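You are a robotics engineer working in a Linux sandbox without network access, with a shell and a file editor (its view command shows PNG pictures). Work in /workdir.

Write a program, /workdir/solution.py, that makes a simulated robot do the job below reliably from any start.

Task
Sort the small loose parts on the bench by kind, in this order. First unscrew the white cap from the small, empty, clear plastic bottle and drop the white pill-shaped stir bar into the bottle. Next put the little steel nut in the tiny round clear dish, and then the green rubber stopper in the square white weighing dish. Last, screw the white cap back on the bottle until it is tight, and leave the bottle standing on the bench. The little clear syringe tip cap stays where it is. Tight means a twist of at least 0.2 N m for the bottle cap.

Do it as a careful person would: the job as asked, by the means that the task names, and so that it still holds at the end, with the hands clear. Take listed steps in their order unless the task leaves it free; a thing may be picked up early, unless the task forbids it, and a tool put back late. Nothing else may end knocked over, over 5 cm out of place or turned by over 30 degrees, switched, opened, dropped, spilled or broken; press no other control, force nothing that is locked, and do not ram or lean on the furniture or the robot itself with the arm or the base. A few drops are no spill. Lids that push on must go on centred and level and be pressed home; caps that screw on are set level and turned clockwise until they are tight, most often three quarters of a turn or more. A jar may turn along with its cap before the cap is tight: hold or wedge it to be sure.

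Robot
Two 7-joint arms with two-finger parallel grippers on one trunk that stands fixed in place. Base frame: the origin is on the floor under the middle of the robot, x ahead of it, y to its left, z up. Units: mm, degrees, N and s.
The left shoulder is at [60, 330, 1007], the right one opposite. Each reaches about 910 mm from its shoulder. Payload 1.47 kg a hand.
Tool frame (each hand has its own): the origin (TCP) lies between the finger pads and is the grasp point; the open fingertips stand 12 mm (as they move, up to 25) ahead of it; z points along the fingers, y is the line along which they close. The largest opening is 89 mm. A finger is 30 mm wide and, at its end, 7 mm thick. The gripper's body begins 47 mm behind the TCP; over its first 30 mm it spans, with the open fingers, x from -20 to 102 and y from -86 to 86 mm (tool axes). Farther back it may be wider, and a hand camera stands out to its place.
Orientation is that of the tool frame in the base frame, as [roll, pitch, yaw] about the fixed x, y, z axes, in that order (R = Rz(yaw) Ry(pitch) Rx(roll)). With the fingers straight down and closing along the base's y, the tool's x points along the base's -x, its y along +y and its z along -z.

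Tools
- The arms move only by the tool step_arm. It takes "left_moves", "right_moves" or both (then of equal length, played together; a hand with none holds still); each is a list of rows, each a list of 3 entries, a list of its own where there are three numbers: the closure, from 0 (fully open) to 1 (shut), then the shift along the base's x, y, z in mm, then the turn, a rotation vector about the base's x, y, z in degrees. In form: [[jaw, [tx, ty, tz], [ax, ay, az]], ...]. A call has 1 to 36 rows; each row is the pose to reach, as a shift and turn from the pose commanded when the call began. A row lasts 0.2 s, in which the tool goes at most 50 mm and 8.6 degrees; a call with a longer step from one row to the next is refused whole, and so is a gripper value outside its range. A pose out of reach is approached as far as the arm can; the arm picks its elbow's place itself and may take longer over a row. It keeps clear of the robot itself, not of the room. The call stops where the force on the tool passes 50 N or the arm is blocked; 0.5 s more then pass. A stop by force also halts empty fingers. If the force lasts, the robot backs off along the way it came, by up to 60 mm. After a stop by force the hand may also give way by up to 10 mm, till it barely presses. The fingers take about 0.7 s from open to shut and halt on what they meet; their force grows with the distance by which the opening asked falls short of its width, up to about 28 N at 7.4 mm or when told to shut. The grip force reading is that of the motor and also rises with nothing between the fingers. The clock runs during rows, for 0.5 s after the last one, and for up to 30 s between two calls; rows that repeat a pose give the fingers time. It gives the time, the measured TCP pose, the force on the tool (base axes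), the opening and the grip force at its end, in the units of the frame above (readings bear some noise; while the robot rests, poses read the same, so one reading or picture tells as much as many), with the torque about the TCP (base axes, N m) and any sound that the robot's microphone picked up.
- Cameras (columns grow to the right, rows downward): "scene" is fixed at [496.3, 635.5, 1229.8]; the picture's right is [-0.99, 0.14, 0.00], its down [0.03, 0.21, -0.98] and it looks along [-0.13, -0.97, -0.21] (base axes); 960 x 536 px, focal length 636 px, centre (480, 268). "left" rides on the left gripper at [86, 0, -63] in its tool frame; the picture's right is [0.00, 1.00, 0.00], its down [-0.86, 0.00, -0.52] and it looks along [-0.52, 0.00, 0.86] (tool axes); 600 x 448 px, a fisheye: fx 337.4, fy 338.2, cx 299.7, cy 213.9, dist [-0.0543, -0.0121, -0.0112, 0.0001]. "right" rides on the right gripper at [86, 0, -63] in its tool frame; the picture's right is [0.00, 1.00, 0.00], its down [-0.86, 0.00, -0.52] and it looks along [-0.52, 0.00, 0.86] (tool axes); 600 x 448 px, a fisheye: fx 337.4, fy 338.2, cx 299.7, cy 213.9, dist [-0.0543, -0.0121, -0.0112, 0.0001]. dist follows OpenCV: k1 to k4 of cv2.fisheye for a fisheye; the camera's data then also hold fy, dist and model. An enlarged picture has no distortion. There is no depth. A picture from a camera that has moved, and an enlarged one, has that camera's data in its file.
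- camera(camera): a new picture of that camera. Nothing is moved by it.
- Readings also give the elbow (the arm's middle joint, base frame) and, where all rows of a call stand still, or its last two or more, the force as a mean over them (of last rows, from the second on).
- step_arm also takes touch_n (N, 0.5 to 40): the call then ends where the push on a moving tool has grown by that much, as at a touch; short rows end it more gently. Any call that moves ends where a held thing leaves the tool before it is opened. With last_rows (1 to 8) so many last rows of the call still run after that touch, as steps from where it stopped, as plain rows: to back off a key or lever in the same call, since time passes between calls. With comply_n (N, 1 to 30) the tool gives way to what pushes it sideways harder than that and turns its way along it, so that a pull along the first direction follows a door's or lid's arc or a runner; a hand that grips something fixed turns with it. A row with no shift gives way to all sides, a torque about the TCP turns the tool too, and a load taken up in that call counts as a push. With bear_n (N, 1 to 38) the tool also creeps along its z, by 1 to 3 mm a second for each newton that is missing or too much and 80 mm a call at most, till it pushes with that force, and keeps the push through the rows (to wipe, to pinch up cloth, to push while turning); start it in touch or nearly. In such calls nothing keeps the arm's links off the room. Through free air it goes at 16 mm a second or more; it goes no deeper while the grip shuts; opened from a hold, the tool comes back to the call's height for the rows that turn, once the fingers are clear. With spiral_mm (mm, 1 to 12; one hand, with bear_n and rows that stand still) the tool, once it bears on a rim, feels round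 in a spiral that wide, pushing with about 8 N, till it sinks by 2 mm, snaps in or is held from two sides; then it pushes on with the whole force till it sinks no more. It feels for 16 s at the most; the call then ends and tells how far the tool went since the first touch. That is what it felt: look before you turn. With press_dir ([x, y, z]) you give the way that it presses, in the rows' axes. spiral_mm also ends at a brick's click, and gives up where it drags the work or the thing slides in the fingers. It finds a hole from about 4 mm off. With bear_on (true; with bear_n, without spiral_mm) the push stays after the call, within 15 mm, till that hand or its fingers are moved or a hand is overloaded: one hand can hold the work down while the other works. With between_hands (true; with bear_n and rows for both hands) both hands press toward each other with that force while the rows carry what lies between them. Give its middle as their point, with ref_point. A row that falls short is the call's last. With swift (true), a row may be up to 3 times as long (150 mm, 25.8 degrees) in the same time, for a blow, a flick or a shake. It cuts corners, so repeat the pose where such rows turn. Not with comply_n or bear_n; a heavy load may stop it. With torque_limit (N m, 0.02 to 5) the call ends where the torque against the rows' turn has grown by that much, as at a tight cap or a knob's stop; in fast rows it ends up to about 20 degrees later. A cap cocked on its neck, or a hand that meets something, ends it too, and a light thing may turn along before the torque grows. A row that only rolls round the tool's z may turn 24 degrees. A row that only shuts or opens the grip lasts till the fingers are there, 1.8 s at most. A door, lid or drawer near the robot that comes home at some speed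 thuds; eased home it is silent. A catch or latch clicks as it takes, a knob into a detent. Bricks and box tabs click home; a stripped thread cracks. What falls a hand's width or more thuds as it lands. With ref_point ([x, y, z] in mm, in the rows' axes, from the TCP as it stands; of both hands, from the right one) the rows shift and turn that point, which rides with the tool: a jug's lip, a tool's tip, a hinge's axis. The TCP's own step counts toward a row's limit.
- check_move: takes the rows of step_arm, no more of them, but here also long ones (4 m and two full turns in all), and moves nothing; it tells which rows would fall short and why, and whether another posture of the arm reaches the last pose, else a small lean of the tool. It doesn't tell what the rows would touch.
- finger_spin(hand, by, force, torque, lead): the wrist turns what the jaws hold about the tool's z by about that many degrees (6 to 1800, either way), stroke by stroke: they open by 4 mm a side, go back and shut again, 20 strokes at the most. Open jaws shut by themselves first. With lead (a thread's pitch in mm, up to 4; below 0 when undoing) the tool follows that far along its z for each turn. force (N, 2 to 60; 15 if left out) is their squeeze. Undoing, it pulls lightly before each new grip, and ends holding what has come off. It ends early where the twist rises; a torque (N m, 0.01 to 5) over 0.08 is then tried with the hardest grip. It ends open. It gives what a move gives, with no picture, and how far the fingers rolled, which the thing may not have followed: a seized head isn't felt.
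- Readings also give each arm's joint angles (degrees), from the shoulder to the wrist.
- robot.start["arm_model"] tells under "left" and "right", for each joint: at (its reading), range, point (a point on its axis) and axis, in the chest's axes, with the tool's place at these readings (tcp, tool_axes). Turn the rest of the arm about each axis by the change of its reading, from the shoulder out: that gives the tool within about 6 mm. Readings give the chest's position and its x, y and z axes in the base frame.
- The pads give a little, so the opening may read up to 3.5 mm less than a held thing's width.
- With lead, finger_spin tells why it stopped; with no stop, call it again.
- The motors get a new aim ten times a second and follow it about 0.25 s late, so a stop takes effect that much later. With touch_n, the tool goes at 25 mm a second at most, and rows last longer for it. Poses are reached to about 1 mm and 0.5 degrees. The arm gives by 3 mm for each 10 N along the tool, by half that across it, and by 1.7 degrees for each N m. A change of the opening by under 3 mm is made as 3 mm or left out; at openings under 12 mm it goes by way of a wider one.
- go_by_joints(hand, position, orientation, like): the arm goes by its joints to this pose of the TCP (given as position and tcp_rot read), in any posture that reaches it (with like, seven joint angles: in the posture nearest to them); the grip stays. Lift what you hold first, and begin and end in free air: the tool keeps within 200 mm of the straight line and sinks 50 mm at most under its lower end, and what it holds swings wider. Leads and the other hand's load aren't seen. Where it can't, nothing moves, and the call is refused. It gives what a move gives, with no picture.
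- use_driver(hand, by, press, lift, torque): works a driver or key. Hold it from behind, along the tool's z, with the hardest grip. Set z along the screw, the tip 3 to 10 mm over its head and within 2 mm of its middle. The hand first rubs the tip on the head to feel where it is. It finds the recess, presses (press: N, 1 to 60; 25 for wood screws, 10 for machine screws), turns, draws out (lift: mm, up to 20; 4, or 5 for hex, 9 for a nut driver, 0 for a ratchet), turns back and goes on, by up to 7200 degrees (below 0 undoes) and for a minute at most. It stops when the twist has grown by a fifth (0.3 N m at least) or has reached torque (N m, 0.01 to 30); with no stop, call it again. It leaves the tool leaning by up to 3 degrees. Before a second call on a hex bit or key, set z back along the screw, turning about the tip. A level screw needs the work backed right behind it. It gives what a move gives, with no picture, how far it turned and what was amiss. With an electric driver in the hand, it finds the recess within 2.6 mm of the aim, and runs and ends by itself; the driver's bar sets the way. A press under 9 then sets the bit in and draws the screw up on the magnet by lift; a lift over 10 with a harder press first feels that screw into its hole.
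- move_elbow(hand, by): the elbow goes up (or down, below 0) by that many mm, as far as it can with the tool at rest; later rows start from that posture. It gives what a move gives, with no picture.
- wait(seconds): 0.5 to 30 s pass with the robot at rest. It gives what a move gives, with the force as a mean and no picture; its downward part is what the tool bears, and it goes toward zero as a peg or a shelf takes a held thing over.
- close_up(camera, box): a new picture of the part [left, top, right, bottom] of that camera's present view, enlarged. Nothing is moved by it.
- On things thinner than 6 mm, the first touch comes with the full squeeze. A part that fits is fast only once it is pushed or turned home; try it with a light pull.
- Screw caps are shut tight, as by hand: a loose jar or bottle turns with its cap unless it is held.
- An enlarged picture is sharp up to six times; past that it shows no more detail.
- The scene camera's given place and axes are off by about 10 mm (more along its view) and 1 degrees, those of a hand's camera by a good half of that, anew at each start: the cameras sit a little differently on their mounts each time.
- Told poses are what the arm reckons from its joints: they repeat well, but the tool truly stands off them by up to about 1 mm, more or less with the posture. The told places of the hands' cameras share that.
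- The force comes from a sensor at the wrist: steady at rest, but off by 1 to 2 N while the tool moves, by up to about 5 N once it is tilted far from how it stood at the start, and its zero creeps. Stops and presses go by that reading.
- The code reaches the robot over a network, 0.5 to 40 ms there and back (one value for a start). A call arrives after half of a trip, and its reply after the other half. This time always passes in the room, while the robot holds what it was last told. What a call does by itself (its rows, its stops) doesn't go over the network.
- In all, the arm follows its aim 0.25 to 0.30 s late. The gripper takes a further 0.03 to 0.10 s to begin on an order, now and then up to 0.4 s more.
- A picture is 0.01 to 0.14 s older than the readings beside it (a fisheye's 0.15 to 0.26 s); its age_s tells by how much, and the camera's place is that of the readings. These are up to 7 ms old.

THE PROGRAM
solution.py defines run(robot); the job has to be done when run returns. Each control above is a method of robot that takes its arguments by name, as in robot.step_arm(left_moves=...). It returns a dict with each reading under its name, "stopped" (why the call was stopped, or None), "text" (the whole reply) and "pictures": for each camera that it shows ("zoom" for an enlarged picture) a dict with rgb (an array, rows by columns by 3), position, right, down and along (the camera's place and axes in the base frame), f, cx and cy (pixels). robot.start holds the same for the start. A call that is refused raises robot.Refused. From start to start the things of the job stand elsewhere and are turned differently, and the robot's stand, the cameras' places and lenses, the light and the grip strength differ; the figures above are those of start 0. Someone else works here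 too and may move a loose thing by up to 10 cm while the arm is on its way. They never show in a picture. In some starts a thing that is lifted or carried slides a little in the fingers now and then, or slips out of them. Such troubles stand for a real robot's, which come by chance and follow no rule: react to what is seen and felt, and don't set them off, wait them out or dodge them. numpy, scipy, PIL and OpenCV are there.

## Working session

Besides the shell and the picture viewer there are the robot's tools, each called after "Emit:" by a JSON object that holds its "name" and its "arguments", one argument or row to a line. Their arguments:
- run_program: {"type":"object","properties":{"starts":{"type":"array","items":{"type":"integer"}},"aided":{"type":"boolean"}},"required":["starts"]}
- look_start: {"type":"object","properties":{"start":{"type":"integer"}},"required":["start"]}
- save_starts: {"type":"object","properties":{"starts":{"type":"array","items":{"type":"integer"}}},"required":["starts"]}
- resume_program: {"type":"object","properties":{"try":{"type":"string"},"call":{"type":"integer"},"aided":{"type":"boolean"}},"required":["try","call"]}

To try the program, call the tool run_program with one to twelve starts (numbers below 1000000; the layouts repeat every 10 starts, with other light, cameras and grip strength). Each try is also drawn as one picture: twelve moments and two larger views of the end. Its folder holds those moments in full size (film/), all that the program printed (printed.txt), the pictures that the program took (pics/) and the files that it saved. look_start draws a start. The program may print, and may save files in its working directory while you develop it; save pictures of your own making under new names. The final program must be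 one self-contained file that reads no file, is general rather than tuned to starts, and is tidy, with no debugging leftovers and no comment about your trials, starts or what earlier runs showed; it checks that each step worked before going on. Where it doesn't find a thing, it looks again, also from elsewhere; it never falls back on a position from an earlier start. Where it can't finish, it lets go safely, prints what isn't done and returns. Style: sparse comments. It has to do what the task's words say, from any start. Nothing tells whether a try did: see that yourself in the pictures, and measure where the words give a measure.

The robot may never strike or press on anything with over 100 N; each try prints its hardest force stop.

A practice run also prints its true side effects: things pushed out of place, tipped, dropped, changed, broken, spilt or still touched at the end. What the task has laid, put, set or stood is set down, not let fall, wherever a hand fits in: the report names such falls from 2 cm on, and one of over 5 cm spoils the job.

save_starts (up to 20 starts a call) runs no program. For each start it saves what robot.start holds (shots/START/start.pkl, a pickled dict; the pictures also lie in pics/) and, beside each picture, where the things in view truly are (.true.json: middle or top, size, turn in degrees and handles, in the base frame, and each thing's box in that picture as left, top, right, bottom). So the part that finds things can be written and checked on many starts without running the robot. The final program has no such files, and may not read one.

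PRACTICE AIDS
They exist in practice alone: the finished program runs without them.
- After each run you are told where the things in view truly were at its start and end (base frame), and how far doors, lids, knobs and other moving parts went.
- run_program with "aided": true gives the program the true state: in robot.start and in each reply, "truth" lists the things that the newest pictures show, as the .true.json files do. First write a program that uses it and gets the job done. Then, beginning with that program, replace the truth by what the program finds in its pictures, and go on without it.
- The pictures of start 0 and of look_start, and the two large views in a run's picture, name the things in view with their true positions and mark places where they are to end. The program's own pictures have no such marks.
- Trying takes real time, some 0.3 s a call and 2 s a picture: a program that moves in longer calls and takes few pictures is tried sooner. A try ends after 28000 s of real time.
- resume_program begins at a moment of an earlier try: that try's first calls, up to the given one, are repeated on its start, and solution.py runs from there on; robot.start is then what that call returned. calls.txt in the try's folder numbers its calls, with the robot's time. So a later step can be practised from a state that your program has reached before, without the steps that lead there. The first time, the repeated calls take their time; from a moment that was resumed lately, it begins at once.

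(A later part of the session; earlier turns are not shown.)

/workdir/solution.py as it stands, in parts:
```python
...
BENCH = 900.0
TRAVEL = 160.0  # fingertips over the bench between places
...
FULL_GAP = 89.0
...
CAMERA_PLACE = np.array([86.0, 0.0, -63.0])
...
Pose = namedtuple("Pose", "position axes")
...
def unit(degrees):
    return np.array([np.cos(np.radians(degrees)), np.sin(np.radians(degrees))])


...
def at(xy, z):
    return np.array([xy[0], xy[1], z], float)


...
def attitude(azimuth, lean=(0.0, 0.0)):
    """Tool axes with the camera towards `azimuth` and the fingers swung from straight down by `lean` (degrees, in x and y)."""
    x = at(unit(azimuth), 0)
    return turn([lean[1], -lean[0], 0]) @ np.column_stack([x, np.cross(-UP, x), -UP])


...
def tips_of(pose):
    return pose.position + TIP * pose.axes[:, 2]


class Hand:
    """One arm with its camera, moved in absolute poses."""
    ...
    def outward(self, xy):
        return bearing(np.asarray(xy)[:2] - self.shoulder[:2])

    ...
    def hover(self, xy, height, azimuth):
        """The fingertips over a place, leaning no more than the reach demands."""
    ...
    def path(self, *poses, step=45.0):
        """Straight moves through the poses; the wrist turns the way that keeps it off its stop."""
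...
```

Emit:
{"name": "run_program", "arguments": {
  "starts": [200,201,202,203,204,205,206,207,208,209]
}}

```text
start 200: the program ran to its end; ended at 320 s after 195 calls; force stops 0; side effects: none; picture: runs/022_start200/film.png
truly, at the start (base frame, mm): plastic bottle middle [449.0, -271.0, 954.0], turned 160.0 degrees; magnetic stir bar middle [540.0, -90.0, 904.0], turned -4.0 degrees; steel nut middle [561.0, 76.0, 902.0], turned 168.0 degrees; small clear dish middle [500.0, 31.0, 903.0], turned -115.0 degrees; rubber stopper middle [597.0, -102.0, 918.0], turned 109.0 degrees; weighing dish middle [511.0, -171.0, 913.0], turned -82.0 degrees; bottle cap middle [449.0, -271.0, 1002.0], turned 160.0 degrees; syringe tip cap middle [540.0, 128.0, 908.0], turned -90.0 degrees; tube cap middle [491.0, 310.0, 993.0], turned -110.0 degrees; sample tube middle [491.0, 310.0, 948.0], turned -110.0 degrees
truly, at the end (base frame, mm): plastic bottle middle [449.0, -270.0, 954.0], turned 159.0 degrees; magnetic stir bar middle [438.0, -271.0, 908.0], turned -162.0 degrees; steel nut middle [498.0, 33.0, 906.0], turned -134.0 degrees; small clear dish middle [500.0, 31.0, 903.0], turned -115.0 degrees; rubber stopper middle [511.0, -173.0, 922.0], turned 109.0 degrees; weighing dish middle [511.0, -171.0, 913.0], turned -82.0 degrees; tube cap middle [491.0, 310.0, 993.0], turned -110.0 degrees; sample tube middle [491.0, 310.0, 948.0], turned -110.0 degrees; glass beaker middle [558.0, 363.0, 945.0], turned -115.0 degrees; bottle cap middle [449.0, -270.0, 1002.0], turned -175.0 degrees; tweezers arm middle [465.0, -580.0, 905.0], turned to -0.0 degrees (shut 0.0, open 3.0); tweezers middle [465.0, -588.0, 901.0], turned -93.0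 degrees; syringe tip cap middle [540.0, 128.0, 908.0], turned -90.0 degrees; measuring cup middle [692.0, 505.0, 919.0], turned -90.0 degrees; space key middle [631.0, -570.0, 918.0], slid to -0.0 (shut 0.0, open 1.0); z key middle [648.0, -485.0, 918.0], slid to -0.0 (shut 0.0, open 1.0)
truly, parts that move: tweezers arm turns from 0 (shut) to 3 (open) degrees: -0 at the start, -0 to -0 on the way, -0 at the end; rate key slides from 0 (shut) to 2 (open) mm: -0 at the start, -0 to -0 on the way, -0 at the end; volume key slides from 0 (shut) to 2 (open) mm: -0 at the start, -0 to -0 on the way, -0 at the end; stop key slides from 0 (shut) to 2 (open) mm: -0 at the start, -0 to -0 on the way, -0 at the end; run key slides from 0 (shut) to 2 (open) mm: -0 at the start, -0 to -0 on the way, -0 at the end; microtube lid turns from 0 (shut) to 130 (open) degrees: -0 at the start, -0 to -0 on the way, -0 at the end; microtube lid turns from 0 (shut) to 130 (open) degrees: -0 at the start, -0 to -0 on the way, -0 at the end; microtube lid turns from 0 (shut) to 130 (open) degrees: -0 at the start, -0 to -0 on the way, -0 at the end
All done.

start 201: the program ran to its end; ended at 339 s after 198 calls; force stops 0; side effects: none; picture: runs/022_start201/film.png
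truly, at the start (base frame, mm): plastic bottle middle [591.0, -176.0, 954.0], turned -67.0 degrees; magnetic stir bar middle [492.0, 177.0, 904.0], turned -110.0 degrees; steel nut middle [476.0, 334.0, 902.0], turned -66.0 degrees; small clear dish middle [489.0, -194.0, 903.0], turned 52.0 degrees; rubber stopper middle [477.0, -118.0, 918.0], turned 153.0 degrees; weighing dish middle [514.0, -293.0, 913.0], turned 99.0 degrees; bottle cap middle [591.0, -176.0, 1002.0], turned -67.0 degrees; tube cap middle [491.0, 260.0, 993.0], turned -110.0 degrees; sample tube middle [491.0, 260.0, 948.0], turned -110.0 degrees; microtube middle [712.0, -248.0, 989.0], turned -12.0 degrees; microtube middle [713.0, -268.0, 989.0], turned -5.0 degrees; syringe tip cap middle [540.0, 78.0, 908.0], turned -90.0 degrees; microtube middle [715.0, -288.0, 989.0], turned 2.0 degrees; microtube middle [729.0, -247.0, 989.0], turned 9.0 degrees
truly, at the end (base frame, mm): plastic bottle middle [589.0, -179.0, 954.0], turned -73.0 degrees; magnetic stir bar middle [575.0, -178.0, 908.0], turned -1.0 degrees; steel nut middle [489.0, -194.0, 906.0], turned 43.0 degrees; small clear dish middle [489.0, -194.0, 903.0], turned 52.0 degrees; rubber stopper middle [513.0, -294.0, 922.0], turned 152.0 degrees; weighing dish middle [514.0, -293.0, 913.0], turned 99.0 degrees; tube cap middle [491.0, 260.0, 993.0], turned -110.0 degrees; sample tube middle [491.0, 260.0, 948.0], turned -110.0 degrees; glass beaker middle [558.0, 313.0, 945.0], turned -115.0 degrees; tweezers arm middle [465.0, -630.0, 905.0], turned to -0.0 degrees (shut 0.0, open 3.0); tweezers middle [465.0, -638.0, 901.0], turned -93.0 degrees; rate key middle [664.0, 243.0, 945.0], slid to -0.0 (shut 0.0, open 2.0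); measuring cup middle [692.0, 455.0, 919.0], turned -90.0 degrees; volume key middle [664.0, 219.0, 945.0], slid to -0.0 (shut 0.0, open 2.0); stop key middle [664.0, 195.0, 945.0], slid to -0.0 (shut 0.0, open 2.0); z key middle [648.0, -535.0, 918.0], slid to -0.0 (shut 0.0, open 1.0)
truly, parts that move: tweezers arm turns from 0 (shut) to 3 (open) degrees: -0 at the start, -0 to -0 on the way, -0 at the end; rate key slides from 0 (shut) to 2 (open) mm: -0 at the start, -0 to -0 on the way, -0 at the end; volume key slides from 0 (shut) to 2 (open) mm: -0 at the start, -0 to -0 on the way, -0 at the end; stop key slides from 0 (shut) to 2 (open) mm: -0 at the start, -0 to -0 on the way, -0 at the end; z key slides from 0 (shut) to 1 (open) mm: -0 at the start, -0 to -0 on the way, -0 at the end; microtube lid turns from 0 (shut) to 130 (open) degrees: -0 at the start, -0 to -0 on the way, -0 at the end; microtube lid turns from 0 (shut) to 130 (open) degrees: -0 at the start, -0 to -0 on the way, -0 at the end; microtube lid turns from 0 (shut) to 130 (open) degrees: -0 at the start, -0 to -0 on the way, -0 at the end
All done.

start 202: the program ran to its end; ended at 317 s after 195 calls; force stops 0; side effects: none; picture: runs/022_start202/film.png
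truly, at the start (base frame, mm): plastic bottle middle [604.0, -112.0, 954.0], turned -5.0 degrees; magnetic stir bar middle [439.0, 166.0, 904.0], turned 100.0 degrees; steel nut middle [418.0, 68.0, 902.0], turned -177.0 degrees; small clear dish middle [575.0, 42.0, 903.0], turned 86.0 degrees; rubber stopper middle [574.0, -21.0, 918.0], turned 108.0 degrees; weighing dish middle [581.0, -223.0, 913.0], turned 13.0 degrees; bottle cap middle [604.0, -112.0, 1002.0], turned -5.0 degrees; tube cap middle [491.0, 310.0, 993.0], turned -110.0 degrees; syringe tip cap middle [540.0, 128.0, 908.0], turned -90.0 degrees; sample tube middle [491.0, 310.0, 948.0], turned -110.0 degrees; microtube middle [712.0, -197.0, 989.0], turned -12.0 degrees; microtube middle [714.0, -218.0, 989.0], turned -5.0 degrees; microtube middle [715.0, -238.0, 989.0], turned 2.0 degrees; microtube middle [729.0, -196.0, 989.0], turned 9.0 degrees
truly, at the end (base frame, mm): plastic bottle middle [605.0, -111.0, 954.0], turned -5.0 degrees; magnetic stir bar middle [594.0, -112.0, 913.0], turned -176.0 degrees; steel nut middle [575.0, 45.0, 906.0], turned 168.0 degrees; small clear dish middle [575.0, 42.0, 903.0], turned 86.0 degrees; rubber stopper middle [581.0, -223.0, 922.0], turned 128.0 degrees; weighing dish middle [581.0, -223.0, 913.0], turned 13.0 degrees; tube cap middle [491.0, 310.0, 993.0], turned -110.0 degrees; sample tube middle [491.0, 310.0, 948.0], turned -110.0 degrees; glass beaker middle [558.0, 363.0, 945.0], turned -115.0 degrees; tweezers arm middle [465.0, -580.0, 905.0], turned to -0.0 degrees (shut 0.0, open 3.0); tweezers middle [465.0, -588.0, 901.0], turned -92.0 degrees; rate key middle [664.0, 293.0, 945.0], slid to -0.0 (shut 0.0, open 2.0); volume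 key middle [664.0, 269.0, 945.0], slid to -0.0 (shut 0.0, open 2.0); stop key middle [664.0, 245.0, 945.0], slid to -0.0 (shut 0.0, open 2.0); run key middle [664.0, 221.0, 945.0], slid to -0.0 (shut 0.0, open 2.0); syringe tip cap middle [540.0, 128.0, 908.0], turned -90.0 degrees
truly, parts that move: tweezers arm turns from 0 (shut) to 3 (open) degrees: -0 at the start, -0 to -0 on the way, -0 at the end; rate key slides from 0 (shut) to 2 (open) mm: -0 at the start, -0 to -0 on the way, -0 at the end; volume key slides from 0 (shut) to 2 (open) mm: -0 at the start, -0 to -0 on the way, -0 at the end; stop key slides from 0 (shut) to 2 (open) mm: -0 at the start, -0 to -0 on the way, -0 at the end; run key slides from 0 (shut) to 2 (open) mm: -0 at the start, -0 to -0 on the way, -0 at the end; microtube lid turns from 0 (shut) to 130 (open) degrees: -0 at the start, -0 to -0 on the way, -0 at the end; microtube lid turns from 0 (shut) to 130 (open) degrees: -0 at the start, -0 to -0 on the way, -0 at the end; microtube lid turns from 0 (shut) to 130 (open) degrees: -0 at the start, -0 to -0 on the way, -0 at the end
All done.

start 203: the program ran to its end; ended at 328 s after 194 calls; force stops 0; side effects: none; picture: runs/022_start203/film.png
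truly, at the start (base frame, mm): plastic bottle middle [480.0, -59.0, 954.0], turned 93.0 degrees; magnetic stir bar middle [534.0, 220.0, 904.0], turned 160.0 degrees; steel nut middle [536.0, 408.0, 902.0], turned 62.0 degrees; small clear dish middle [656.0, -34.0, 903.0], turned -123.0 degrees; rubber stopper middle [542.0, 12.0, 918.0], turned -29.0 degrees; weighing dish middle [568.0, -172.0, 913.0], turned 92.0 degrees; bottle cap middle [480.0, -59.0, 1002.0], turned 93.0 degrees; tube cap middle [541.0, 310.0, 993.0], turned -110.0 degrees; sample tube middle [541.0, 310.0, 948.0], turned -110.0 degrees; syringe tip cap middle [590.0, 128.0, 908.0], turned -90.0 degrees; glass beaker middle [608.0, 363.0, 945.0], turned -115.0 degrees
truly, at the end (base frame, mm): plastic bottle middle [480.0, -59.0, 954.0], turned 92.0 degrees; magnetic stir bar middle [470.0, -48.0, 908.0], turned -44.0 degrees; steel nut middle [657.0, -34.0, 906.0], turned -66.0 degrees; small clear dish middle [656.0, -34.0, 903.0], turned -123.0 degrees; rubber stopper middle [568.0, -172.0, 922.0], turned -30.0 degrees; weighing dish middle [568.0, -172.0, 913.0], turned 92.0 degrees; tube cap middle [541.0, 310.0, 993.0], turned -110.0 degrees; sample tube middle [541.0, 310.0, 948.0], turned -110.0 degrees; glass beaker middle [608.0, 363.0, 945.0], turned -115.0 degrees; tweezers arm middle [515.0, -580.0, 905.0], turned to -0.0 degrees (shut 0.0, open 3.0); tweezers middle [515.0, -588.0, 901.0], turned -93.0 degrees; rate key middle [714.0, 293.0, 945.0], slid to -0.0 (shut 0.0, open 2.0); volume key middle [714.0, 269.0, 945.0], slid to -0.0 (shut 0.0, open 2.0); syringe tip cap middle [590.0, 128.0, 908.0], turned -90.0 degrees; stop key middle [714.0, 245.0, 945.0], slid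 to -0.0 (shut 0.0, open 2.0); run key middle [714.0, 221.0, 945.0], slid to -0.0 (shut 0.0, open 2.0)
truly, parts that move: tweezers arm turns from 0 (shut) to 3 (open) degrees: -0 at the start, -0 to -0 on the way, -0 at the end; rate key slides from 0 (shut) to 2 (open) mm: -0 at the start, -0 to -0 on the way, -0 at the end; volume key slides from 0 (shut) to 2 (open) mm: -0 at the start, -0 to -0 on the way, -0 at the end; stop key slides from 0 (shut) to 2 (open) mm: -0 at the start, -0 to -0 on the way, -0 at the end; run key slides from 0 (shut) to 2 (open) mm: -0 at the start, -0 to -0 on the way, -0 at the end; microtube lid turns from 0 (shut) to 130 (open) degrees: -0 at the start, -0 to -0 on the way, -0 at the end; microtube lid turns from 0 (shut) to 130 (open) degrees: -0 at the start, -0 to -0 on the way, -0 at the end; microtube lid turns from 0 (shut) to 130 (open) degrees: -0 at the start, -0 to -0 on the way, -0 at the end
All done.

start 204: the program ran to its end; ended at 218 s after 150 calls; force stops 0; side effects: none; picture: runs/022_start204/film.png
truly, at the start (base frame, mm): plastic bottle middle [548.0, -162.0, 954.0], turned -68.0 degrees; magnetic stir bar middle [722.0, 56.0, 904.0], turned -78.0 degrees; steel nut middle [532.0, 54.0, 902.0], turned 54.0 degrees; small clear dish middle [599.0, 64.0, 903.0], turned -92.0 degrees; rubber stopper middle [510.0, 128.0, 918.0], turned 144.0 degrees; weighing dish middle [686.0, -73.0, 913.0], turned 37.0 degrees; bottle cap middle [548.0, -162.0, 1002.0], turned -68.0 degrees; tube cap middle [541.0, 360.0, 993.0], turned -110.0 degrees; syringe tip cap middle [590.0, 178.0, 908.0], turned -90.0 degrees; sample tube middle [541.0, 360.0, 948.0], turned -110.0 degrees
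truly, at the end (base frame, mm): plastic bottle middle [549.0, -160.0, 954.0], turned -67.0 degrees; magnetic stir bar middle [549.0, -145.0, 908.0], turned 52.0 degrees; steel nut middle [600.0, 63.0, 906.0], turned 44.0 degrees; small clear dish middle [599.0, 64.0, 903.0], turned -92.0 degrees; rubber stopper middle [685.0, -75.0, 922.0], turned -176.0 degrees; weighing dish middle [687.0, -73.0, 913.0], turned 37.0 degrees; microtube lid middle [762.0, -147.0, 1009.0], turned to -0.0 degrees (shut 0.0, open 130.0); microtube lid middle [764.0, -168.0, 1009.0], turned to -0.0 degrees (shut 0.0, open 130.0); microtube middle [762.0, -147.0, 989.0], turned -12.0 degrees; microtube lid middle [779.0, -146.0, 1009.0], turned to -0.0 degrees (shut 0.0, open 130.0); microtube lid middle [765.0, -188.0, 1009.0], turned to -0.0 degrees (shut 0.0, open 130.0); microtube middle [764.0, -168.0, 989.0], turned -5.0 degrees; microtube lid middle [781.0, -167.0, 1009.0], turned to -0.0 degrees (shut 0.0, open 130.0); microtube middle [779.0, -146.0, 989.0], turned 9.0 degrees; microtube middle [765.0, -188.0, 989.0], turned 2.0 degrees; microtube lid middle [782.0, -187.0, 1009.0], turned to -0.0 degrees (shut 0.0, open 130.0)
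truly, parts that move: tweezers arm turns from 0 (shut) to 3 (open) degrees: -0 at the start, -0 to -0 on the way, -0 at the end; rate key slides from 0 (shut) to 2 (open) mm: -0 at the start, -0 to -0 on the way, -0 at the end; volume key slides from 0 (shut) to 2 (open) mm: -0 at the start, -0 to -0 on the way, -0 at the end; stop key slides from 0 (shut) to 2 (open) mm: -0 at the start, -0 to -0 on the way, -0 at the end; run key slides from 0 (shut) to 2 (open) mm: -0 at the start, -0 to -0 on the way, -0 at the end; microtube lid turns from 0 (shut) to 130 (open) degrees: -0 at the start, -0 to -0 on the way, -0 at the end; microtube lid turns from 0 (shut) to 130 (open) degrees: -0 at the start, -0 to -0 on the way, -0 at the end; microtube lid turns from 0 (shut) to 130 (open) degrees: -0 at the start, -0 to -0 on the way, -0 at the end
the right hand fell short; trying again
the right hand fell short; trying again
the right hand fell short; trying again
the right hand fell short; trying again
the right hand fell short; trying again
the right hand fell short; trying again
the right hand fell short; trying again
the right hand fell short; trying again
Could not put the stopper in the weighing dish: too many tries.
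the right hand fell short; trying again
the right hand fell short; trying again
the right hand fell short; trying again
the right hand fell short; trying again
the right hand fell short; trying again
the right hand fell short; trying again
the right hand fell short; trying again
the right hand fell short; trying again
the right hand fell short; trying again
the right hand fell short; trying again
the right hand fell short; trying again
Could not screw the cap back on: too many tries.
the right hand fell short; trying again
the right hand fell short; trying again
the right hand fell short; trying again
the right hand fell short; trying again
the right hand fell short; trying again
the right hand fell short; trying again
Not done: put the stopper in the weighing dish; screw the cap back on.

start 205: the program ran to its end; ended at 324 s after 195 calls; force stops 0; side effects: none; picture: runs/022_start205/film.png
truly, at the start (base frame, mm): plastic bottle middle [635.0, -88.0, 954.0], turned 116.0 degrees; magnetic stir bar middle [527.0, 165.0, 904.0], turned 48.0 degrees; steel nut middle [482.0, 245.0, 902.0], turned 57.0 degrees; small clear dish middle [506.0, -11.0, 903.0], turned -82.0 degrees; rubber stopper middle [497.0, -193.0, 918.0], turned 61.0 degrees; weighing dish middle [493.0, -360.0, 913.0], turned -104.0 degrees; tube cap middle [541.0, 310.0, 993.0], turned -110.0 degrees; syringe tip cap middle [590.0, 128.0, 908.0], turned -90.0 degrees; bottle cap middle [635.0, -88.0, 1002.0], turned 116.0 degrees; sample tube middle [541.0, 310.0, 948.0], turned -110.0 degrees; run key middle [714.0, 221.0, 945.0], slid to -0.0 (shut 0.0, open 2.0); glass beaker middle [608.0, 363.0, 945.0], turned -115.0 degrees; stop key middle [714.0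, 245.0, 945.0], slid to -0.0 (shut 0.0, open 2.0)
truly, at the end (base frame, mm): plastic bottle middle [636.0, -89.0, 954.0], turned 115.0 degrees; magnetic stir bar middle [623.0, -97.0, 908.0], turned -160.0 degrees; steel nut middle [506.0, -11.0, 906.0], turned 30.0 degrees; small clear dish middle [506.0, -11.0, 903.0], turned -82.0 degrees; rubber stopper middle [490.0, -359.0, 922.0], turned 61.0 degrees; weighing dish middle [493.0, -360.0, 913.0], turned -104.0 degrees; tube cap middle [541.0, 310.0, 993.0], turned -110.0 degrees; sample tube middle [541.0, 310.0, 948.0], turned -110.0 degrees; glass beaker middle [608.0, 363.0, 945.0], turned -115.0 degrees; tweezers arm middle [515.0, -580.0, 905.0], turned to -0.0 degrees (shut 0.0, open 3.0); tweezers middle [515.0, -588.0, 901.0], turned -93.0 degrees; rate key middle [714.0, 293.0, 945.0], slid to -0.0 (shut 0.0, open 2.0); volume key middle [714.0, 269.0, 945.0], slid to -0.0 (shut 0.0, open 2.0); stop key middle [714.0, 245.0, 945.0], slid to -0.0 (shut 0.0, open 2.0); syringe tip cap middle [590.0, 128.0, 908.0], turned -90.0 degrees; run key middle [714.0, 221.0, 945.0], slid to -0.0 (shut 0.0, open 2.0)
truly, parts that move: run key slides from 0 (shut) to 2 (open) mm: -0 at the start, -0 to -0 on the way, -0 at the end; stop key slides from 0 (shut) to 2 (open) mm: -0 at the start, -0 to -0 on the way, -0 at the end; tweezers arm turns from 0 (shut) to 3 (open) degrees: -0 at the start, -0 to -0 on the way, -0 at the end; rate key slides from 0 (shut) to 2 (open) mm: -0 at the start, -0 to -0 on the way, -0 at the end; volume key slides from 0 (shut) to 2 (open) mm: -0 at the start, -0 to -0 on the way, -0 at the end; microtube lid turns from 0 (shut) to 130 (open) degrees: -0 at the start, -0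 to -0 on the way, -0 at the end; microtube lid turns from 0 (shut) to 130 (open) degrees: -0 at the start, -0 to -0 on the way, -0 at the end; microtube lid turns from 0 (shut) to 130 (open) degrees: -0 at the start, -0 to -0 on the way, -0 at the end
All done.

start 206: the program ran to its end; ended at 314 s after 195 calls; force stops 0; side effects: none; picture: runs/022_start206/film.png
truly, at the start (base frame, mm): plastic bottle middle [553.0, -168.0, 954.0], turned 103.0 degrees; magnetic stir bar middle [649.0, 78.0, 904.0], turned 109.0 degrees; steel nut middle [527.0, 176.0, 902.0], turned -176.0 degrees; small clear dish middle [671.0, -99.0, 903.0], turned 75.0 degrees; rubber stopper middle [505.0, 9.0, 918.0], turned 150.0 degrees; weighing dish middle [558.0, -294.0, 913.0], turned -127.0 degrees; tube cap middle [541.0, 310.0, 993.0], turned -110.0 degrees; bottle cap middle [553.0, -168.0, 1002.0], turned 103.0 degrees; syringe tip cap middle [590.0, 128.0, 908.0], turned -90.0 degrees; sample tube middle [541.0, 310.0, 948.0], turned -110.0 degrees
truly, at the end (base frame, mm): plastic bottle middle [554.0, -167.0, 954.0], turned 103.0 degrees; magnetic stir bar middle [541.0, -156.0, 908.0], turned -45.0 degrees; steel nut middle [673.0, -98.0, 906.0], turned 177.0 degrees; small clear dish middle [671.0, -99.0, 903.0], turned 75.0 degrees; rubber stopper middle [558.0, -293.0, 922.0], turned 150.0 degrees; weighing dish middle [558.0, -294.0, 913.0], turned -127.0 degrees; tube cap middle [541.0, 310.0, 993.0], turned -110.0 degrees; sample tube middle [541.0, 310.0, 948.0], turned -110.0 degrees; glass beaker middle [608.0, 363.0, 945.0], turned -115.0 degrees; tweezers arm middle [515.0, -580.0, 905.0], turned to -0.0 degrees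 (shut 0.0, open 3.0); tweezers middle [515.0, -588.0, 901.0], turned -92.0 degrees; rate key middle [714.0, 293.0, 945.0], slid to -0.0 (shut 0.0, open 2.0); volume key middle [714.0, 269.0, 945.0], slid to -0.0 (shut 0.0, open 2.0); stop key middle [714.0, 245.0, 945.0], slid to -0.0 (shut 0.0, open 2.0); syringe tip cap middle [590.0, 128.0, 908.0], turned -90.0 degrees; run key middle [714.0, 221.0, 945.0], slid to -0.0 (shut 0.0, open 2.0)
truly, parts that move: tweezers arm turns from 0 (shut) to 3 (open) degrees: -0 at the start, -0 to -0 on the way, -0 at the end; rate key slides from 0 (shut) to 2 (open) mm: -0 at the start, -0 to -0 on the way, -0 at the end; volume key slides from 0 (shut) to 2 (open) mm: -0 at the start, -0 to -0 on the way, -0 at the end; stop key slides from 0 (shut) to 2 (open) mm: -0 at the start, -0 to -0 on the way, -0 at the end; run key slides from 0 (shut) to 2 (open) mm: -0 at the start, -0 to -0 on the way, -0 at the end; microtube lid turns from 0 (shut) to 130 (open) degrees: -0 at the start, -0 to -0 on the way, -0 at the end; microtube lid turns from 0 (shut) to 130 (open) degrees: -0 at the start, -0 to -0 on the way, -0 at the end; microtube lid turns from 0 (shut) to 130 (open) degrees: -0 at the start, -0 to -0 on the way, -0 at the end
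All done.

start 207: the program ran to its end; ended at 319 s after 194 calls; force stops 0; side effects: none; picture: runs/022_start207/film.png
truly, at the start (base frame, mm): plastic bottle middle [479.0, -129.0, 954.0], turned -168.0 degrees; steel nut middle [494.0, 98.0, 902.0], turned 111.0 degrees; small clear dish middle [523.0, -32.0, 903.0], turned -56.0 degrees; rubber stopper middle [536.0, 42.0, 918.0], turned 129.0 degrees; weighing dish middle [675.0, -142.0, 913.0], turned 106.0 degrees; tube cap middle [541.0, 310.0, 993.0], turned -110.0 degrees; bottle cap middle [479.0, -129.0, 1002.0], turned -168.0 degrees; sample tube middle [541.0, 310.0, 948.0], turned -110.0 degrees; syringe tip cap middle [590.0, 128.0, 908.0], turned -90.0 degrees
truly, at the end (base frame, mm): plastic bottle middle [479.0, -128.0, 954.0], turned -168.0 degrees; steel nut middle [523.0, -32.0, 906.0], turned 102.0 degrees; small clear dish middle [523.0, -32.0, 903.0], turned -56.0 degrees; rubber stopper middle [676.0, -142.0, 922.0], turned 170.0 degrees; weighing dish middle [675.0, -142.0, 913.0], turned 106.0 degrees; tube cap middle [541.0, 310.0, 993.0], turned -110.0 degrees; sample tube middle [541.0, 310.0, 948.0], turned -110.0 degrees; glass beaker middle [608.0, 363.0, 945.0], turned -115.0 degrees; tweezers arm middle [515.0, -580.0, 905.0], turned to -0.0 degrees (shut 0.0, open 3.0); tweezers middle [515.0, -588.0, 901.0], turned -93.0 degrees; rate key middle [714.0, 293.0, 945.0], slid to -0.0 (shut 0.0, open 2.0); volume key middle [714.0, 269.0, 945.0], slid to -0.0 (shut 0.0, open 2.0); syringe tip cap middle [590.0, 128.0, 908.0], turned -90.0 degrees; stop key middle [714.0, 245.0, 945.0], slid to -0.0 (shut 0.0, open 2.0); run key middle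 [714.0, 221.0, 945.0], slid to -0.0 (shut 0.0, open 2.0); bottle cap middle [479.0, -128.0, 1002.0], turned -156.0 degrees
truly, parts that move: tweezers arm turns from 0 (shut) to 3 (open) degrees: -0 at the start, -0 to -0 on the way, -0 at the end; rate key slides from 0 (shut) to 2 (open) mm: -0 at the start, -0 to -0 on the way, -0 at the end; volume key slides from 0 (shut) to 2 (open) mm: -0 at the start, -0 to -0 on the way, -0 at the end; stop key slides from 0 (shut) to 2 (open) mm: -0 at the start, -0 to -0 on the way, -0 at the end; run key slides from 0 (shut) to 2 (open) mm: -0 at the start, -0 to -0 on the way, -0 at the end; microtube lid turns from 0 (shut) to 130 (open) degrees: -0 at the start, -0 to -0 on the way, -0 at the end; microtube lid turns from 0 (shut) to 130 (open) degrees: -0 at the start, -0 to -0 on the way, -0 at the end; microtube lid turns from 0 (shut) to 130 (open) degrees: -0 at the start, -0 to -0 on the way, -0 at the end
All done.

start 208: the program ran to its end; ended at 333 s after 196 calls; force stops 0; side effects: none; picture: runs/022_start208/film.png
truly, at the start (base frame, mm): plastic bottle middle [494.0, -125.0, 954.0], turned -171.0 degrees; magnetic stir bar middle [489.0, 150.0, 904.0], turned -12.0 degrees; steel nut middle [615.0, 392.0, 902.0], turned -58.0 degrees; small clear dish middle [612.0, 7.0, 903.0], turned -160.0 degrees; rubber stopper middle [646.0, -52.0, 918.0], turned 114.0 degrees; weighing dish middle [510.0, -271.0, 913.0], turned 60.0 degrees; bottle cap middle [494.0, -125.0, 1002.0], turned -171.0 degrees; tube cap middle [541.0, 260.0, 993.0], turned -110.0 degrees; sample tube middle [541.0, 260.0, 948.0], turned -110.0 degrees; syringe tip cap middle [590.0, 78.0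, 908.0], turned -90.0 degrees; glass beaker middle [608.0, 313.0, 945.0], turned -115.0 degrees
truly, at the end (base frame, mm): plastic bottle middle [495.0, -125.0, 954.0], turned -171.0 degrees; magnetic stir bar middle [509.0, -116.0, 908.0], turned 28.0 degrees; steel nut middle [614.0, 7.0, 906.0], turned -136.0 degrees; small clear dish middle [612.0, 7.0, 903.0], turned -160.0 degrees; rubber stopper middle [511.0, -271.0, 922.0], turned 104.0 degrees; weighing dish middle [510.0, -271.0, 913.0], turned 60.0 degrees; tube cap middle [541.0, 260.0, 993.0], turned -110.0 degrees; sample tube middle [541.0, 260.0, 948.0], turned -110.0 degrees; glass beaker middle [608.0, 313.0, 945.0], turned -115.0 degrees; tweezers arm middle [515.0, -630.0, 905.0], turned to -0.0 degrees (shut 0.0, open 3.0); tweezers middle [515.0, -638.0, 901.0], turned -93.0 degrees; rate key middle [714.0, 243.0, 945.0], slid to -0.0 (shut 0.0, open 2.0); volume key middle [714.0, 219.0, 945.0], slid to -0.0 (shut 0.0, open 2.0); measuring cup middle [742.0, 455.0, 919.0], turned -90.0 degrees; stop key middle [714.0, 195.0, 945.0], slid to -0.0 (shut 0.0, open 2.0); bottle cap middle [495.0, -125.0, 1002.0], turned -165.0 degrees
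truly, parts that move: tweezers arm turns from 0 (shut) to 3 (open) degrees: -0 at the start, -0 to -0 on the way, -0 at the end; rate key slides from 0 (shut) to 2 (open) mm: -0 at the start, -0 to -0 on the way, -0 at the end; volume key slides from 0 (shut) to 2 (open) mm: -0 at the start, -0 to -0 on the way, -0 at the end; stop key slides from 0 (shut) to 2 (open) mm: -0 at the start, -0 to -0 on the way, -0 at the end; microtube lid turns from 0 (shut) to 130 (open) degrees: -0 at the start, -0 to -0 on the way, -0 at the end; microtube lid turns from 0 (shut) to 130 (open) degrees: -0 at the start, -0 to -0 on the way, -0 at the end; microtube lid turns from 0 (shut) to 130 (open) degrees: -0 at the start, -0 to -0 on the way, -0 at the end; microtube lid turns from 0 (shut) to 130 (open) degrees: -0 at the start, -0 to -0 on the way, -0 at the end
All done.

start 209: the program ran to its end; ended at 341 s after 196 calls; force stops 0; side effects: none; picture: runs/022_start209/film.png
truly, at the start (base frame, mm): plastic bottle middle [434.0, -252.0, 954.0], turned 175.0 degrees; magnetic stir bar middle [581.0, -19.0, 904.0], turned -152.0 degrees; steel nut middle [479.0, 464.0, 902.0], turned -92.0 degrees; small clear dish middle [537.0, 93.0, 903.0], turned -115.0 degrees; rubber stopper middle [444.0, 26.0, 918.0], turned -32.0 degrees; weighing dish middle [587.0, -199.0, 913.0], turned 97.0 degrees; tube cap middle [491.0, 360.0, 993.0], turned -110.0 degrees; bottle cap middle [434.0, -252.0, 1002.0], turned 175.0 degrees; syringe tip cap middle [540.0, 178.0, 908.0], turned -90.0 degrees; sample tube middle [491.0, 360.0, 948.0], turned -110.0 degrees; run key middle [664.0, 271.0, 945.0], slid to -0.0 (shut 0.0, open 2.0); stop key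 middle [664.0, 295.0, 945.0], slid to -0.0 (shut 0.0, open 2.0); pump power switch middle [700.0, 158.0, 932.0], turned to 12.0 degrees (shut -12.0, open 12.0); glass beaker middle [558.0, 413.0, 945.0], turned -115.0 degrees
truly, at the end (base frame, mm): plastic bottle middle [435.0, -251.0, 954.0], turned 173.0 degrees; magnetic stir bar middle [431.0, -235.0, 908.0], turned -89.0 degrees; steel nut middle [537.0, 92.0, 906.0], turned -4.0 degrees; small clear dish middle [537.0, 93.0, 903.0], turned -115.0 degrees; rubber stopper middle [586.0, -201.0, 922.0], turned -32.0 degrees; weighing dish middle [587.0, -199.0, 913.0], turned 97.0 degrees; tube cap middle [491.0, 360.0, 993.0], turned -110.0 degrees; sample tube middle [491.0, 360.0, 948.0], turned -110.0 degrees; glass beaker middle [558.0, 413.0, 945.0], turned -115.0 degrees; tweezers arm middle [465.0, -530.0, 905.0], turned to -0.0 degrees (shut 0.0, open 3.0); tweezers middle [465.0, -538.0, 901.0], turned -93.0 degrees; bottle cap middle [435.0, -251.0, 1002.0], turned -92.0 degrees; rate key middle [664.0, 343.0, 945.0], slid to -0.0 (shut 0.0, open 2.0); volume key middle [664.0, 319.0, 945.0], slid to -0.0 (shut 0.0, open 2.0); stop key middle [664.0, 295.0, 945.0], slid to -0.0 (shut 0.0, open 2.0); syringe tip cap middle [540.0, 178.0, 908.0], turned -90.0 degrees
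truly, parts that move: run key slides from 0 (shut) to 2 (open) mm: -0 at the start, -0 to -0 on the way, -0 at the end; stop key slides from 0 (shut) to 2 (open) mm: -0 at the start, -0 to -0 on the way, -0 at the end; pump power switch turns from -12 (shut) to 12 (open) degrees: 12 at the start, 12 to 12 on the way, 12 at the end; tweezers arm turns from 0 (shut) to 3 (open) degrees: -0 at the start, -0 to -0 on the way, -0 at the end; rate key slides from 0 (shut) to 2 (open) mm: -0 at the start, -0 to -0 on the way, -0 at the end; volume key slides from 0 (shut) to 2 (open) mm: -0 at the start, -0 to -0 on the way, -0 at the end; microtube lid turns from 0 (shut) to 130 (open) degrees: -0 at the start, -0 to -0 on the way, -0 at the end; microtube lid turns from 0 (shut) to 130 (open) degrees: -0 at the start, -0 to -0 on the way, -0 at the end
All done.
```

```bash
cd /workdir; sed -n '/^set_down(r,tray/,$p' runs/022_start204/trace.txt | cut -c1-420 | sed 's/F\[.*Tz[^ ]*//' | head -22; ls runs/022_start204 runs/022_start204/film | head -30 | tr '\n' ' '
```

```text
set_down(r,tray)
    119 t191.4 st r [696.3, -86.7, 992.8] az130 ln4 g24.9    
  #26 sight(r,tray) half 110 -> moved 4.3 score 0.62 [684.9 -74.4] upright turn 36
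    122 t193.7 st r [685.0, -74.8, 968.0] az130 ln0 g24.9    
    123 t195.3 st r [684.5, -73.9, 949.9] az130 ln0 g24.9  {'touch_n': 2} stopped in row 1 (right hand): the force on the tool changed by as much as was asked; the commanded pose now lies on the row's lin 
    124 t196.5 st r [685.4, -73.7, 949.5] az130 ln0 g33.9    
    125 t198.4 st r [683.3, -74.9, 1013.5] az130 ln0 g33.9    
    126 t199.5 st r [680.6, -75.7, 1085.5] az127 ln10 g33.9    
!!! the right hand fell short
recover()
put(stopper,tray)
    127 t200.3 st r [680.8, -76.0, 1086.1] az123 ln11 g33.9    
!!! the right hand fell short
recover()
put(stopper,tray)
    128 t201.1 st r [680.9, -75.9, 1087.1] az120 ln11 g33.9    
!!! the right hand fell short
recover()
put(stopper,tray)
    129 t201.8 st r [681.3, -75.5, 1088.3] az116 ln11 g33.9    
!!! the right hand fell short
recover()
runs/022_start204: calls.txt film film.png log.pkl pics printed.txt solution.py trace.txt  runs/022_start204/film: 00_0s.png 01_32s.png 02_52s.png 03_63s.png 04_81s.png 05_93s.png 06_112s.png 07_128s.png 08_151s.png 09_169s.png 10_198s.png 11_218s.png 
```

View /workdir/runs/022_start204/film.png

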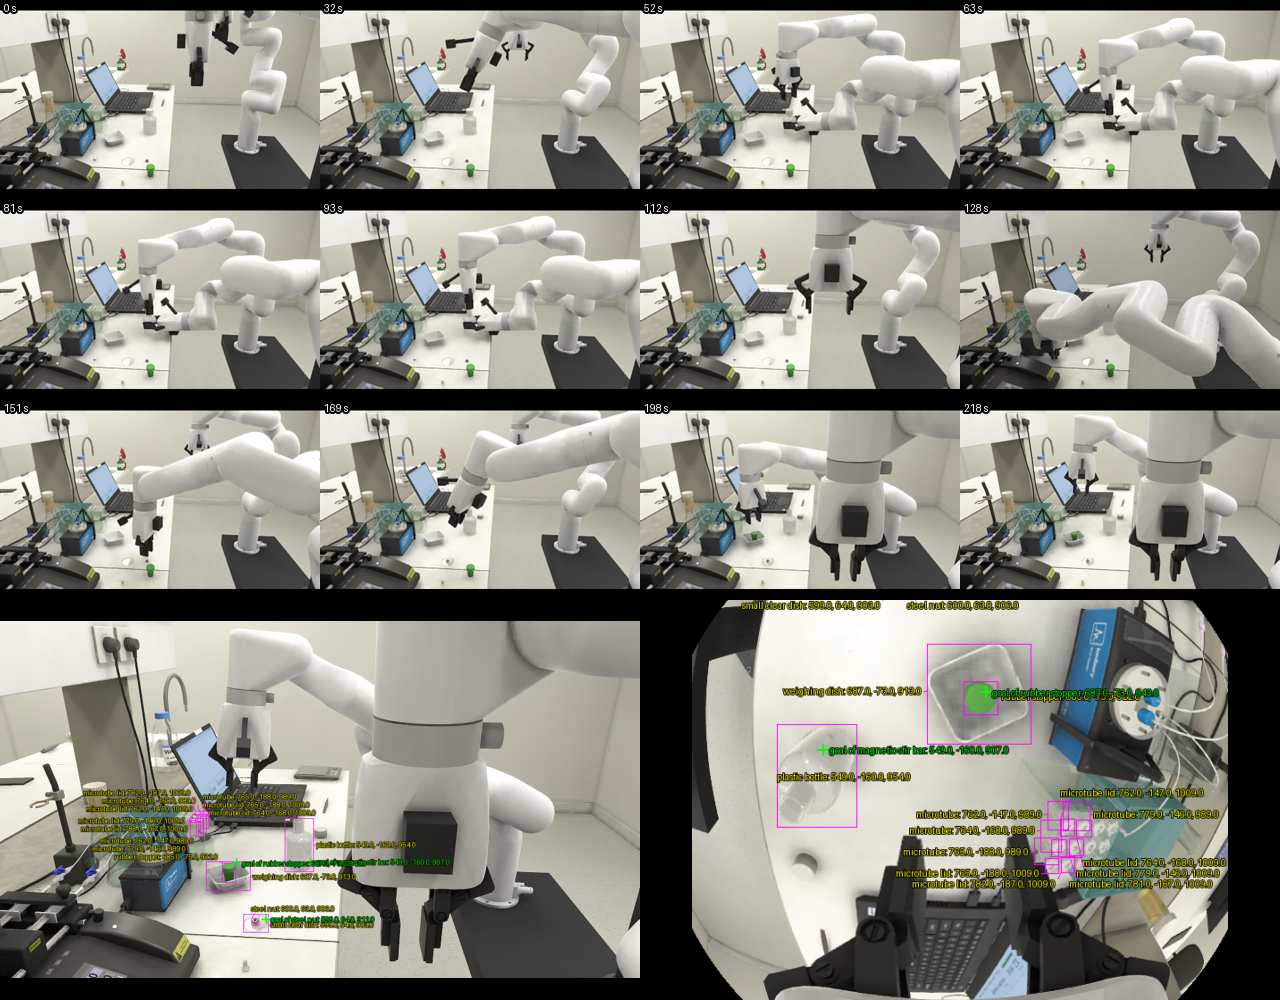

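```bash
cd /workdir && cat src/{a_head,b_hand,c_view,d_find,e_map,f_plan,g_job}.py > solution.py && cat >> solution.py <<'E'

def run(robot):
    state = dict(robot.start)
    h = Hand.__new__(Hand); h.robot, h.state, h.name, h.side, h.shoulder, h.load = robot, state, 'right', -1, np.array([60., -330, 1007]), None
    h.jaw = 1 - h.gap / FULL_GAP; h.aim = h.pose
    print(state['right_joint angles'], state['right_elbow'], state['right_position'])
    xy = np.array([685., -75]); az = h.outward(xy); axes = attitude(az, 25 * unit(az)); goal = Pose(at(xy, BENCH + 280) - axes @ CAMERA_PLACE, axes)
    rows = h.rows(h.path(h.hover(tips_of(h.aim), TRAVEL, h.azimuth), goal))
    print(len(rows), robot.check_move(right_moves=rows)['text'][:700])
    r = robot.step_arm(right_moves=rows); print([l for l in r['text'].split('\n') if not l.startswith(('left', 'chest'))], r['stopped'])
E
```

```text
(no output)
```

Emit:
{"name": "resume_program", "arguments": {
  "try": "022_start204",
  "call": 125
}}

```text
start 204: the program ran to its end; ended at 203 s after 2 calls; force stops 0; side effects: none; picture: runs/023_start204/film.png
truly, at the start (base frame, mm): plastic bottle middle [548.0, -162.0, 954.0], turned -68.0 degrees; magnetic stir bar middle [722.0, 56.0, 904.0], turned -78.0 degrees; steel nut middle [532.0, 54.0, 902.0], turned 54.0 degrees; small clear dish middle [599.0, 64.0, 903.0], turned -92.0 degrees; rubber stopper middle [510.0, 128.0, 918.0], turned 144.0 degrees; weighing dish middle [686.0, -73.0, 913.0], turned 37.0 degrees; bottle cap middle [548.0, -162.0, 1002.0], turned -68.0 degrees; tube cap middle [541.0, 360.0, 993.0], turned -110.0 degrees; syringe tip cap middle [590.0, 178.0, 908.0], turned -90.0 degrees; sample tube middle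 [541.0, 360.0, 948.0], turned -110.0 degrees
truly, at the end (base frame, mm): plastic bottle middle [549.0, -160.0, 954.0], turned -67.0 degrees; steel nut middle [600.0, 63.0, 906.0], turned 44.0 degrees; small clear dish middle [599.0, 64.0, 903.0], turned -92.0 degrees; rubber stopper middle [685.0, -75.0, 922.0], turned -176.0 degrees; weighing dish middle [687.0, -73.0, 913.0], turned 37.0 degrees; microtube lid middle [762.0, -147.0, 1009.0], turned to -0.0 degrees (shut 0.0, open 130.0); microtube middle [762.0, -147.0, 989.0], turned -12.0 degrees; microtube lid middle [764.0, -168.0, 1009.0], turned to -0.0 degrees (shut 0.0, open 130.0); microtube lid middle [779.0, -146.0, 1009.0], turned to -0.0 degrees (shut 0.0, open 130.0); microtube middle [764.0, -168.0, 989.0], turned -5.0 degrees; microtube lid middle [765.0, -188.0, 1009.0], turned to -0.0 degrees (shut 0.0, open 130.0); microtube middle [779.0, -146.0, 989.0], turned 9.0 degrees; microtube lid middle [781.0, -167.0, 1009.0], turned to -0.0 degrees (shut 0.0, open 130.0); microtube lid middle [796.0, -146.0, 1009.0], turned to -0.0 degrees (shut 0.0, open 130.0); microtube middle [765.0, -188.0, 989.0], turned 2.0 degrees; microtube middle [781.0, -167.0, 989.0], turned 16.0 degrees
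truly, parts that move: tweezers arm turns from 0 (shut) to 3 (open) degrees: -0 at the start, -0 to -0 on the way, -0 at the end; rate key slides from 0 (shut) to 2 (open) mm: -0 at the start, -0 to -0 on the way, -0 at the end; volume key slides from 0 (shut) to 2 (open) mm: -0 at the start, -0 to -0 on the way, -0 at the end; stop key slides from 0 (shut) to 2 (open) mm: -0 at the start, -0 to -0 on the way, -0 at the end; run key slides from 0 (shut) to 2 (open) mm: -0 at the start, -0 to -0 on the way, -0 at the end; microtube lid turns from 0 (shut) to 130 (open) degrees: -0 at the start, -0 to -0 on the way, -0 at the end; microtube lid turns from 0 (shut) to 130 (open) degrees: -0 at the start, -0 to -0 on the way, -0 at the end; microtube lid turns from 0 (shut) to 130 (open) degrees: -0 at the start, -0 to -0 on the way, -0 at the end
[18.4, 58.7, 20.5, 20.6, -17.8, 101.8, -104.3] [315.9, -225.0, 1117.0] [683.3, -75.0, 1013.5]
17 every row is in reach
['clock: 202.7', 'right_position: [638.8, -93.5, 1087.8]', 'right_tcp_rot: [179.8, -25.3, 22.2]', 'right_wrist_force: [-0.3, -0.2, 0.0]', 'right_torque: [0.03, -0.06, 0.01]', 'right_finger_gap: 33.9', 'right_grasp_force: 0.0', 'right_joint angles: [12.8, 9.7, 10.4, 94.6, -2.8, 50.6, 1.8]', 'right_elbow: [156.1, -299.1, 1286.9]', "right joints allow a turn about the tool's z of: [170.0, -180.0]"] None
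```

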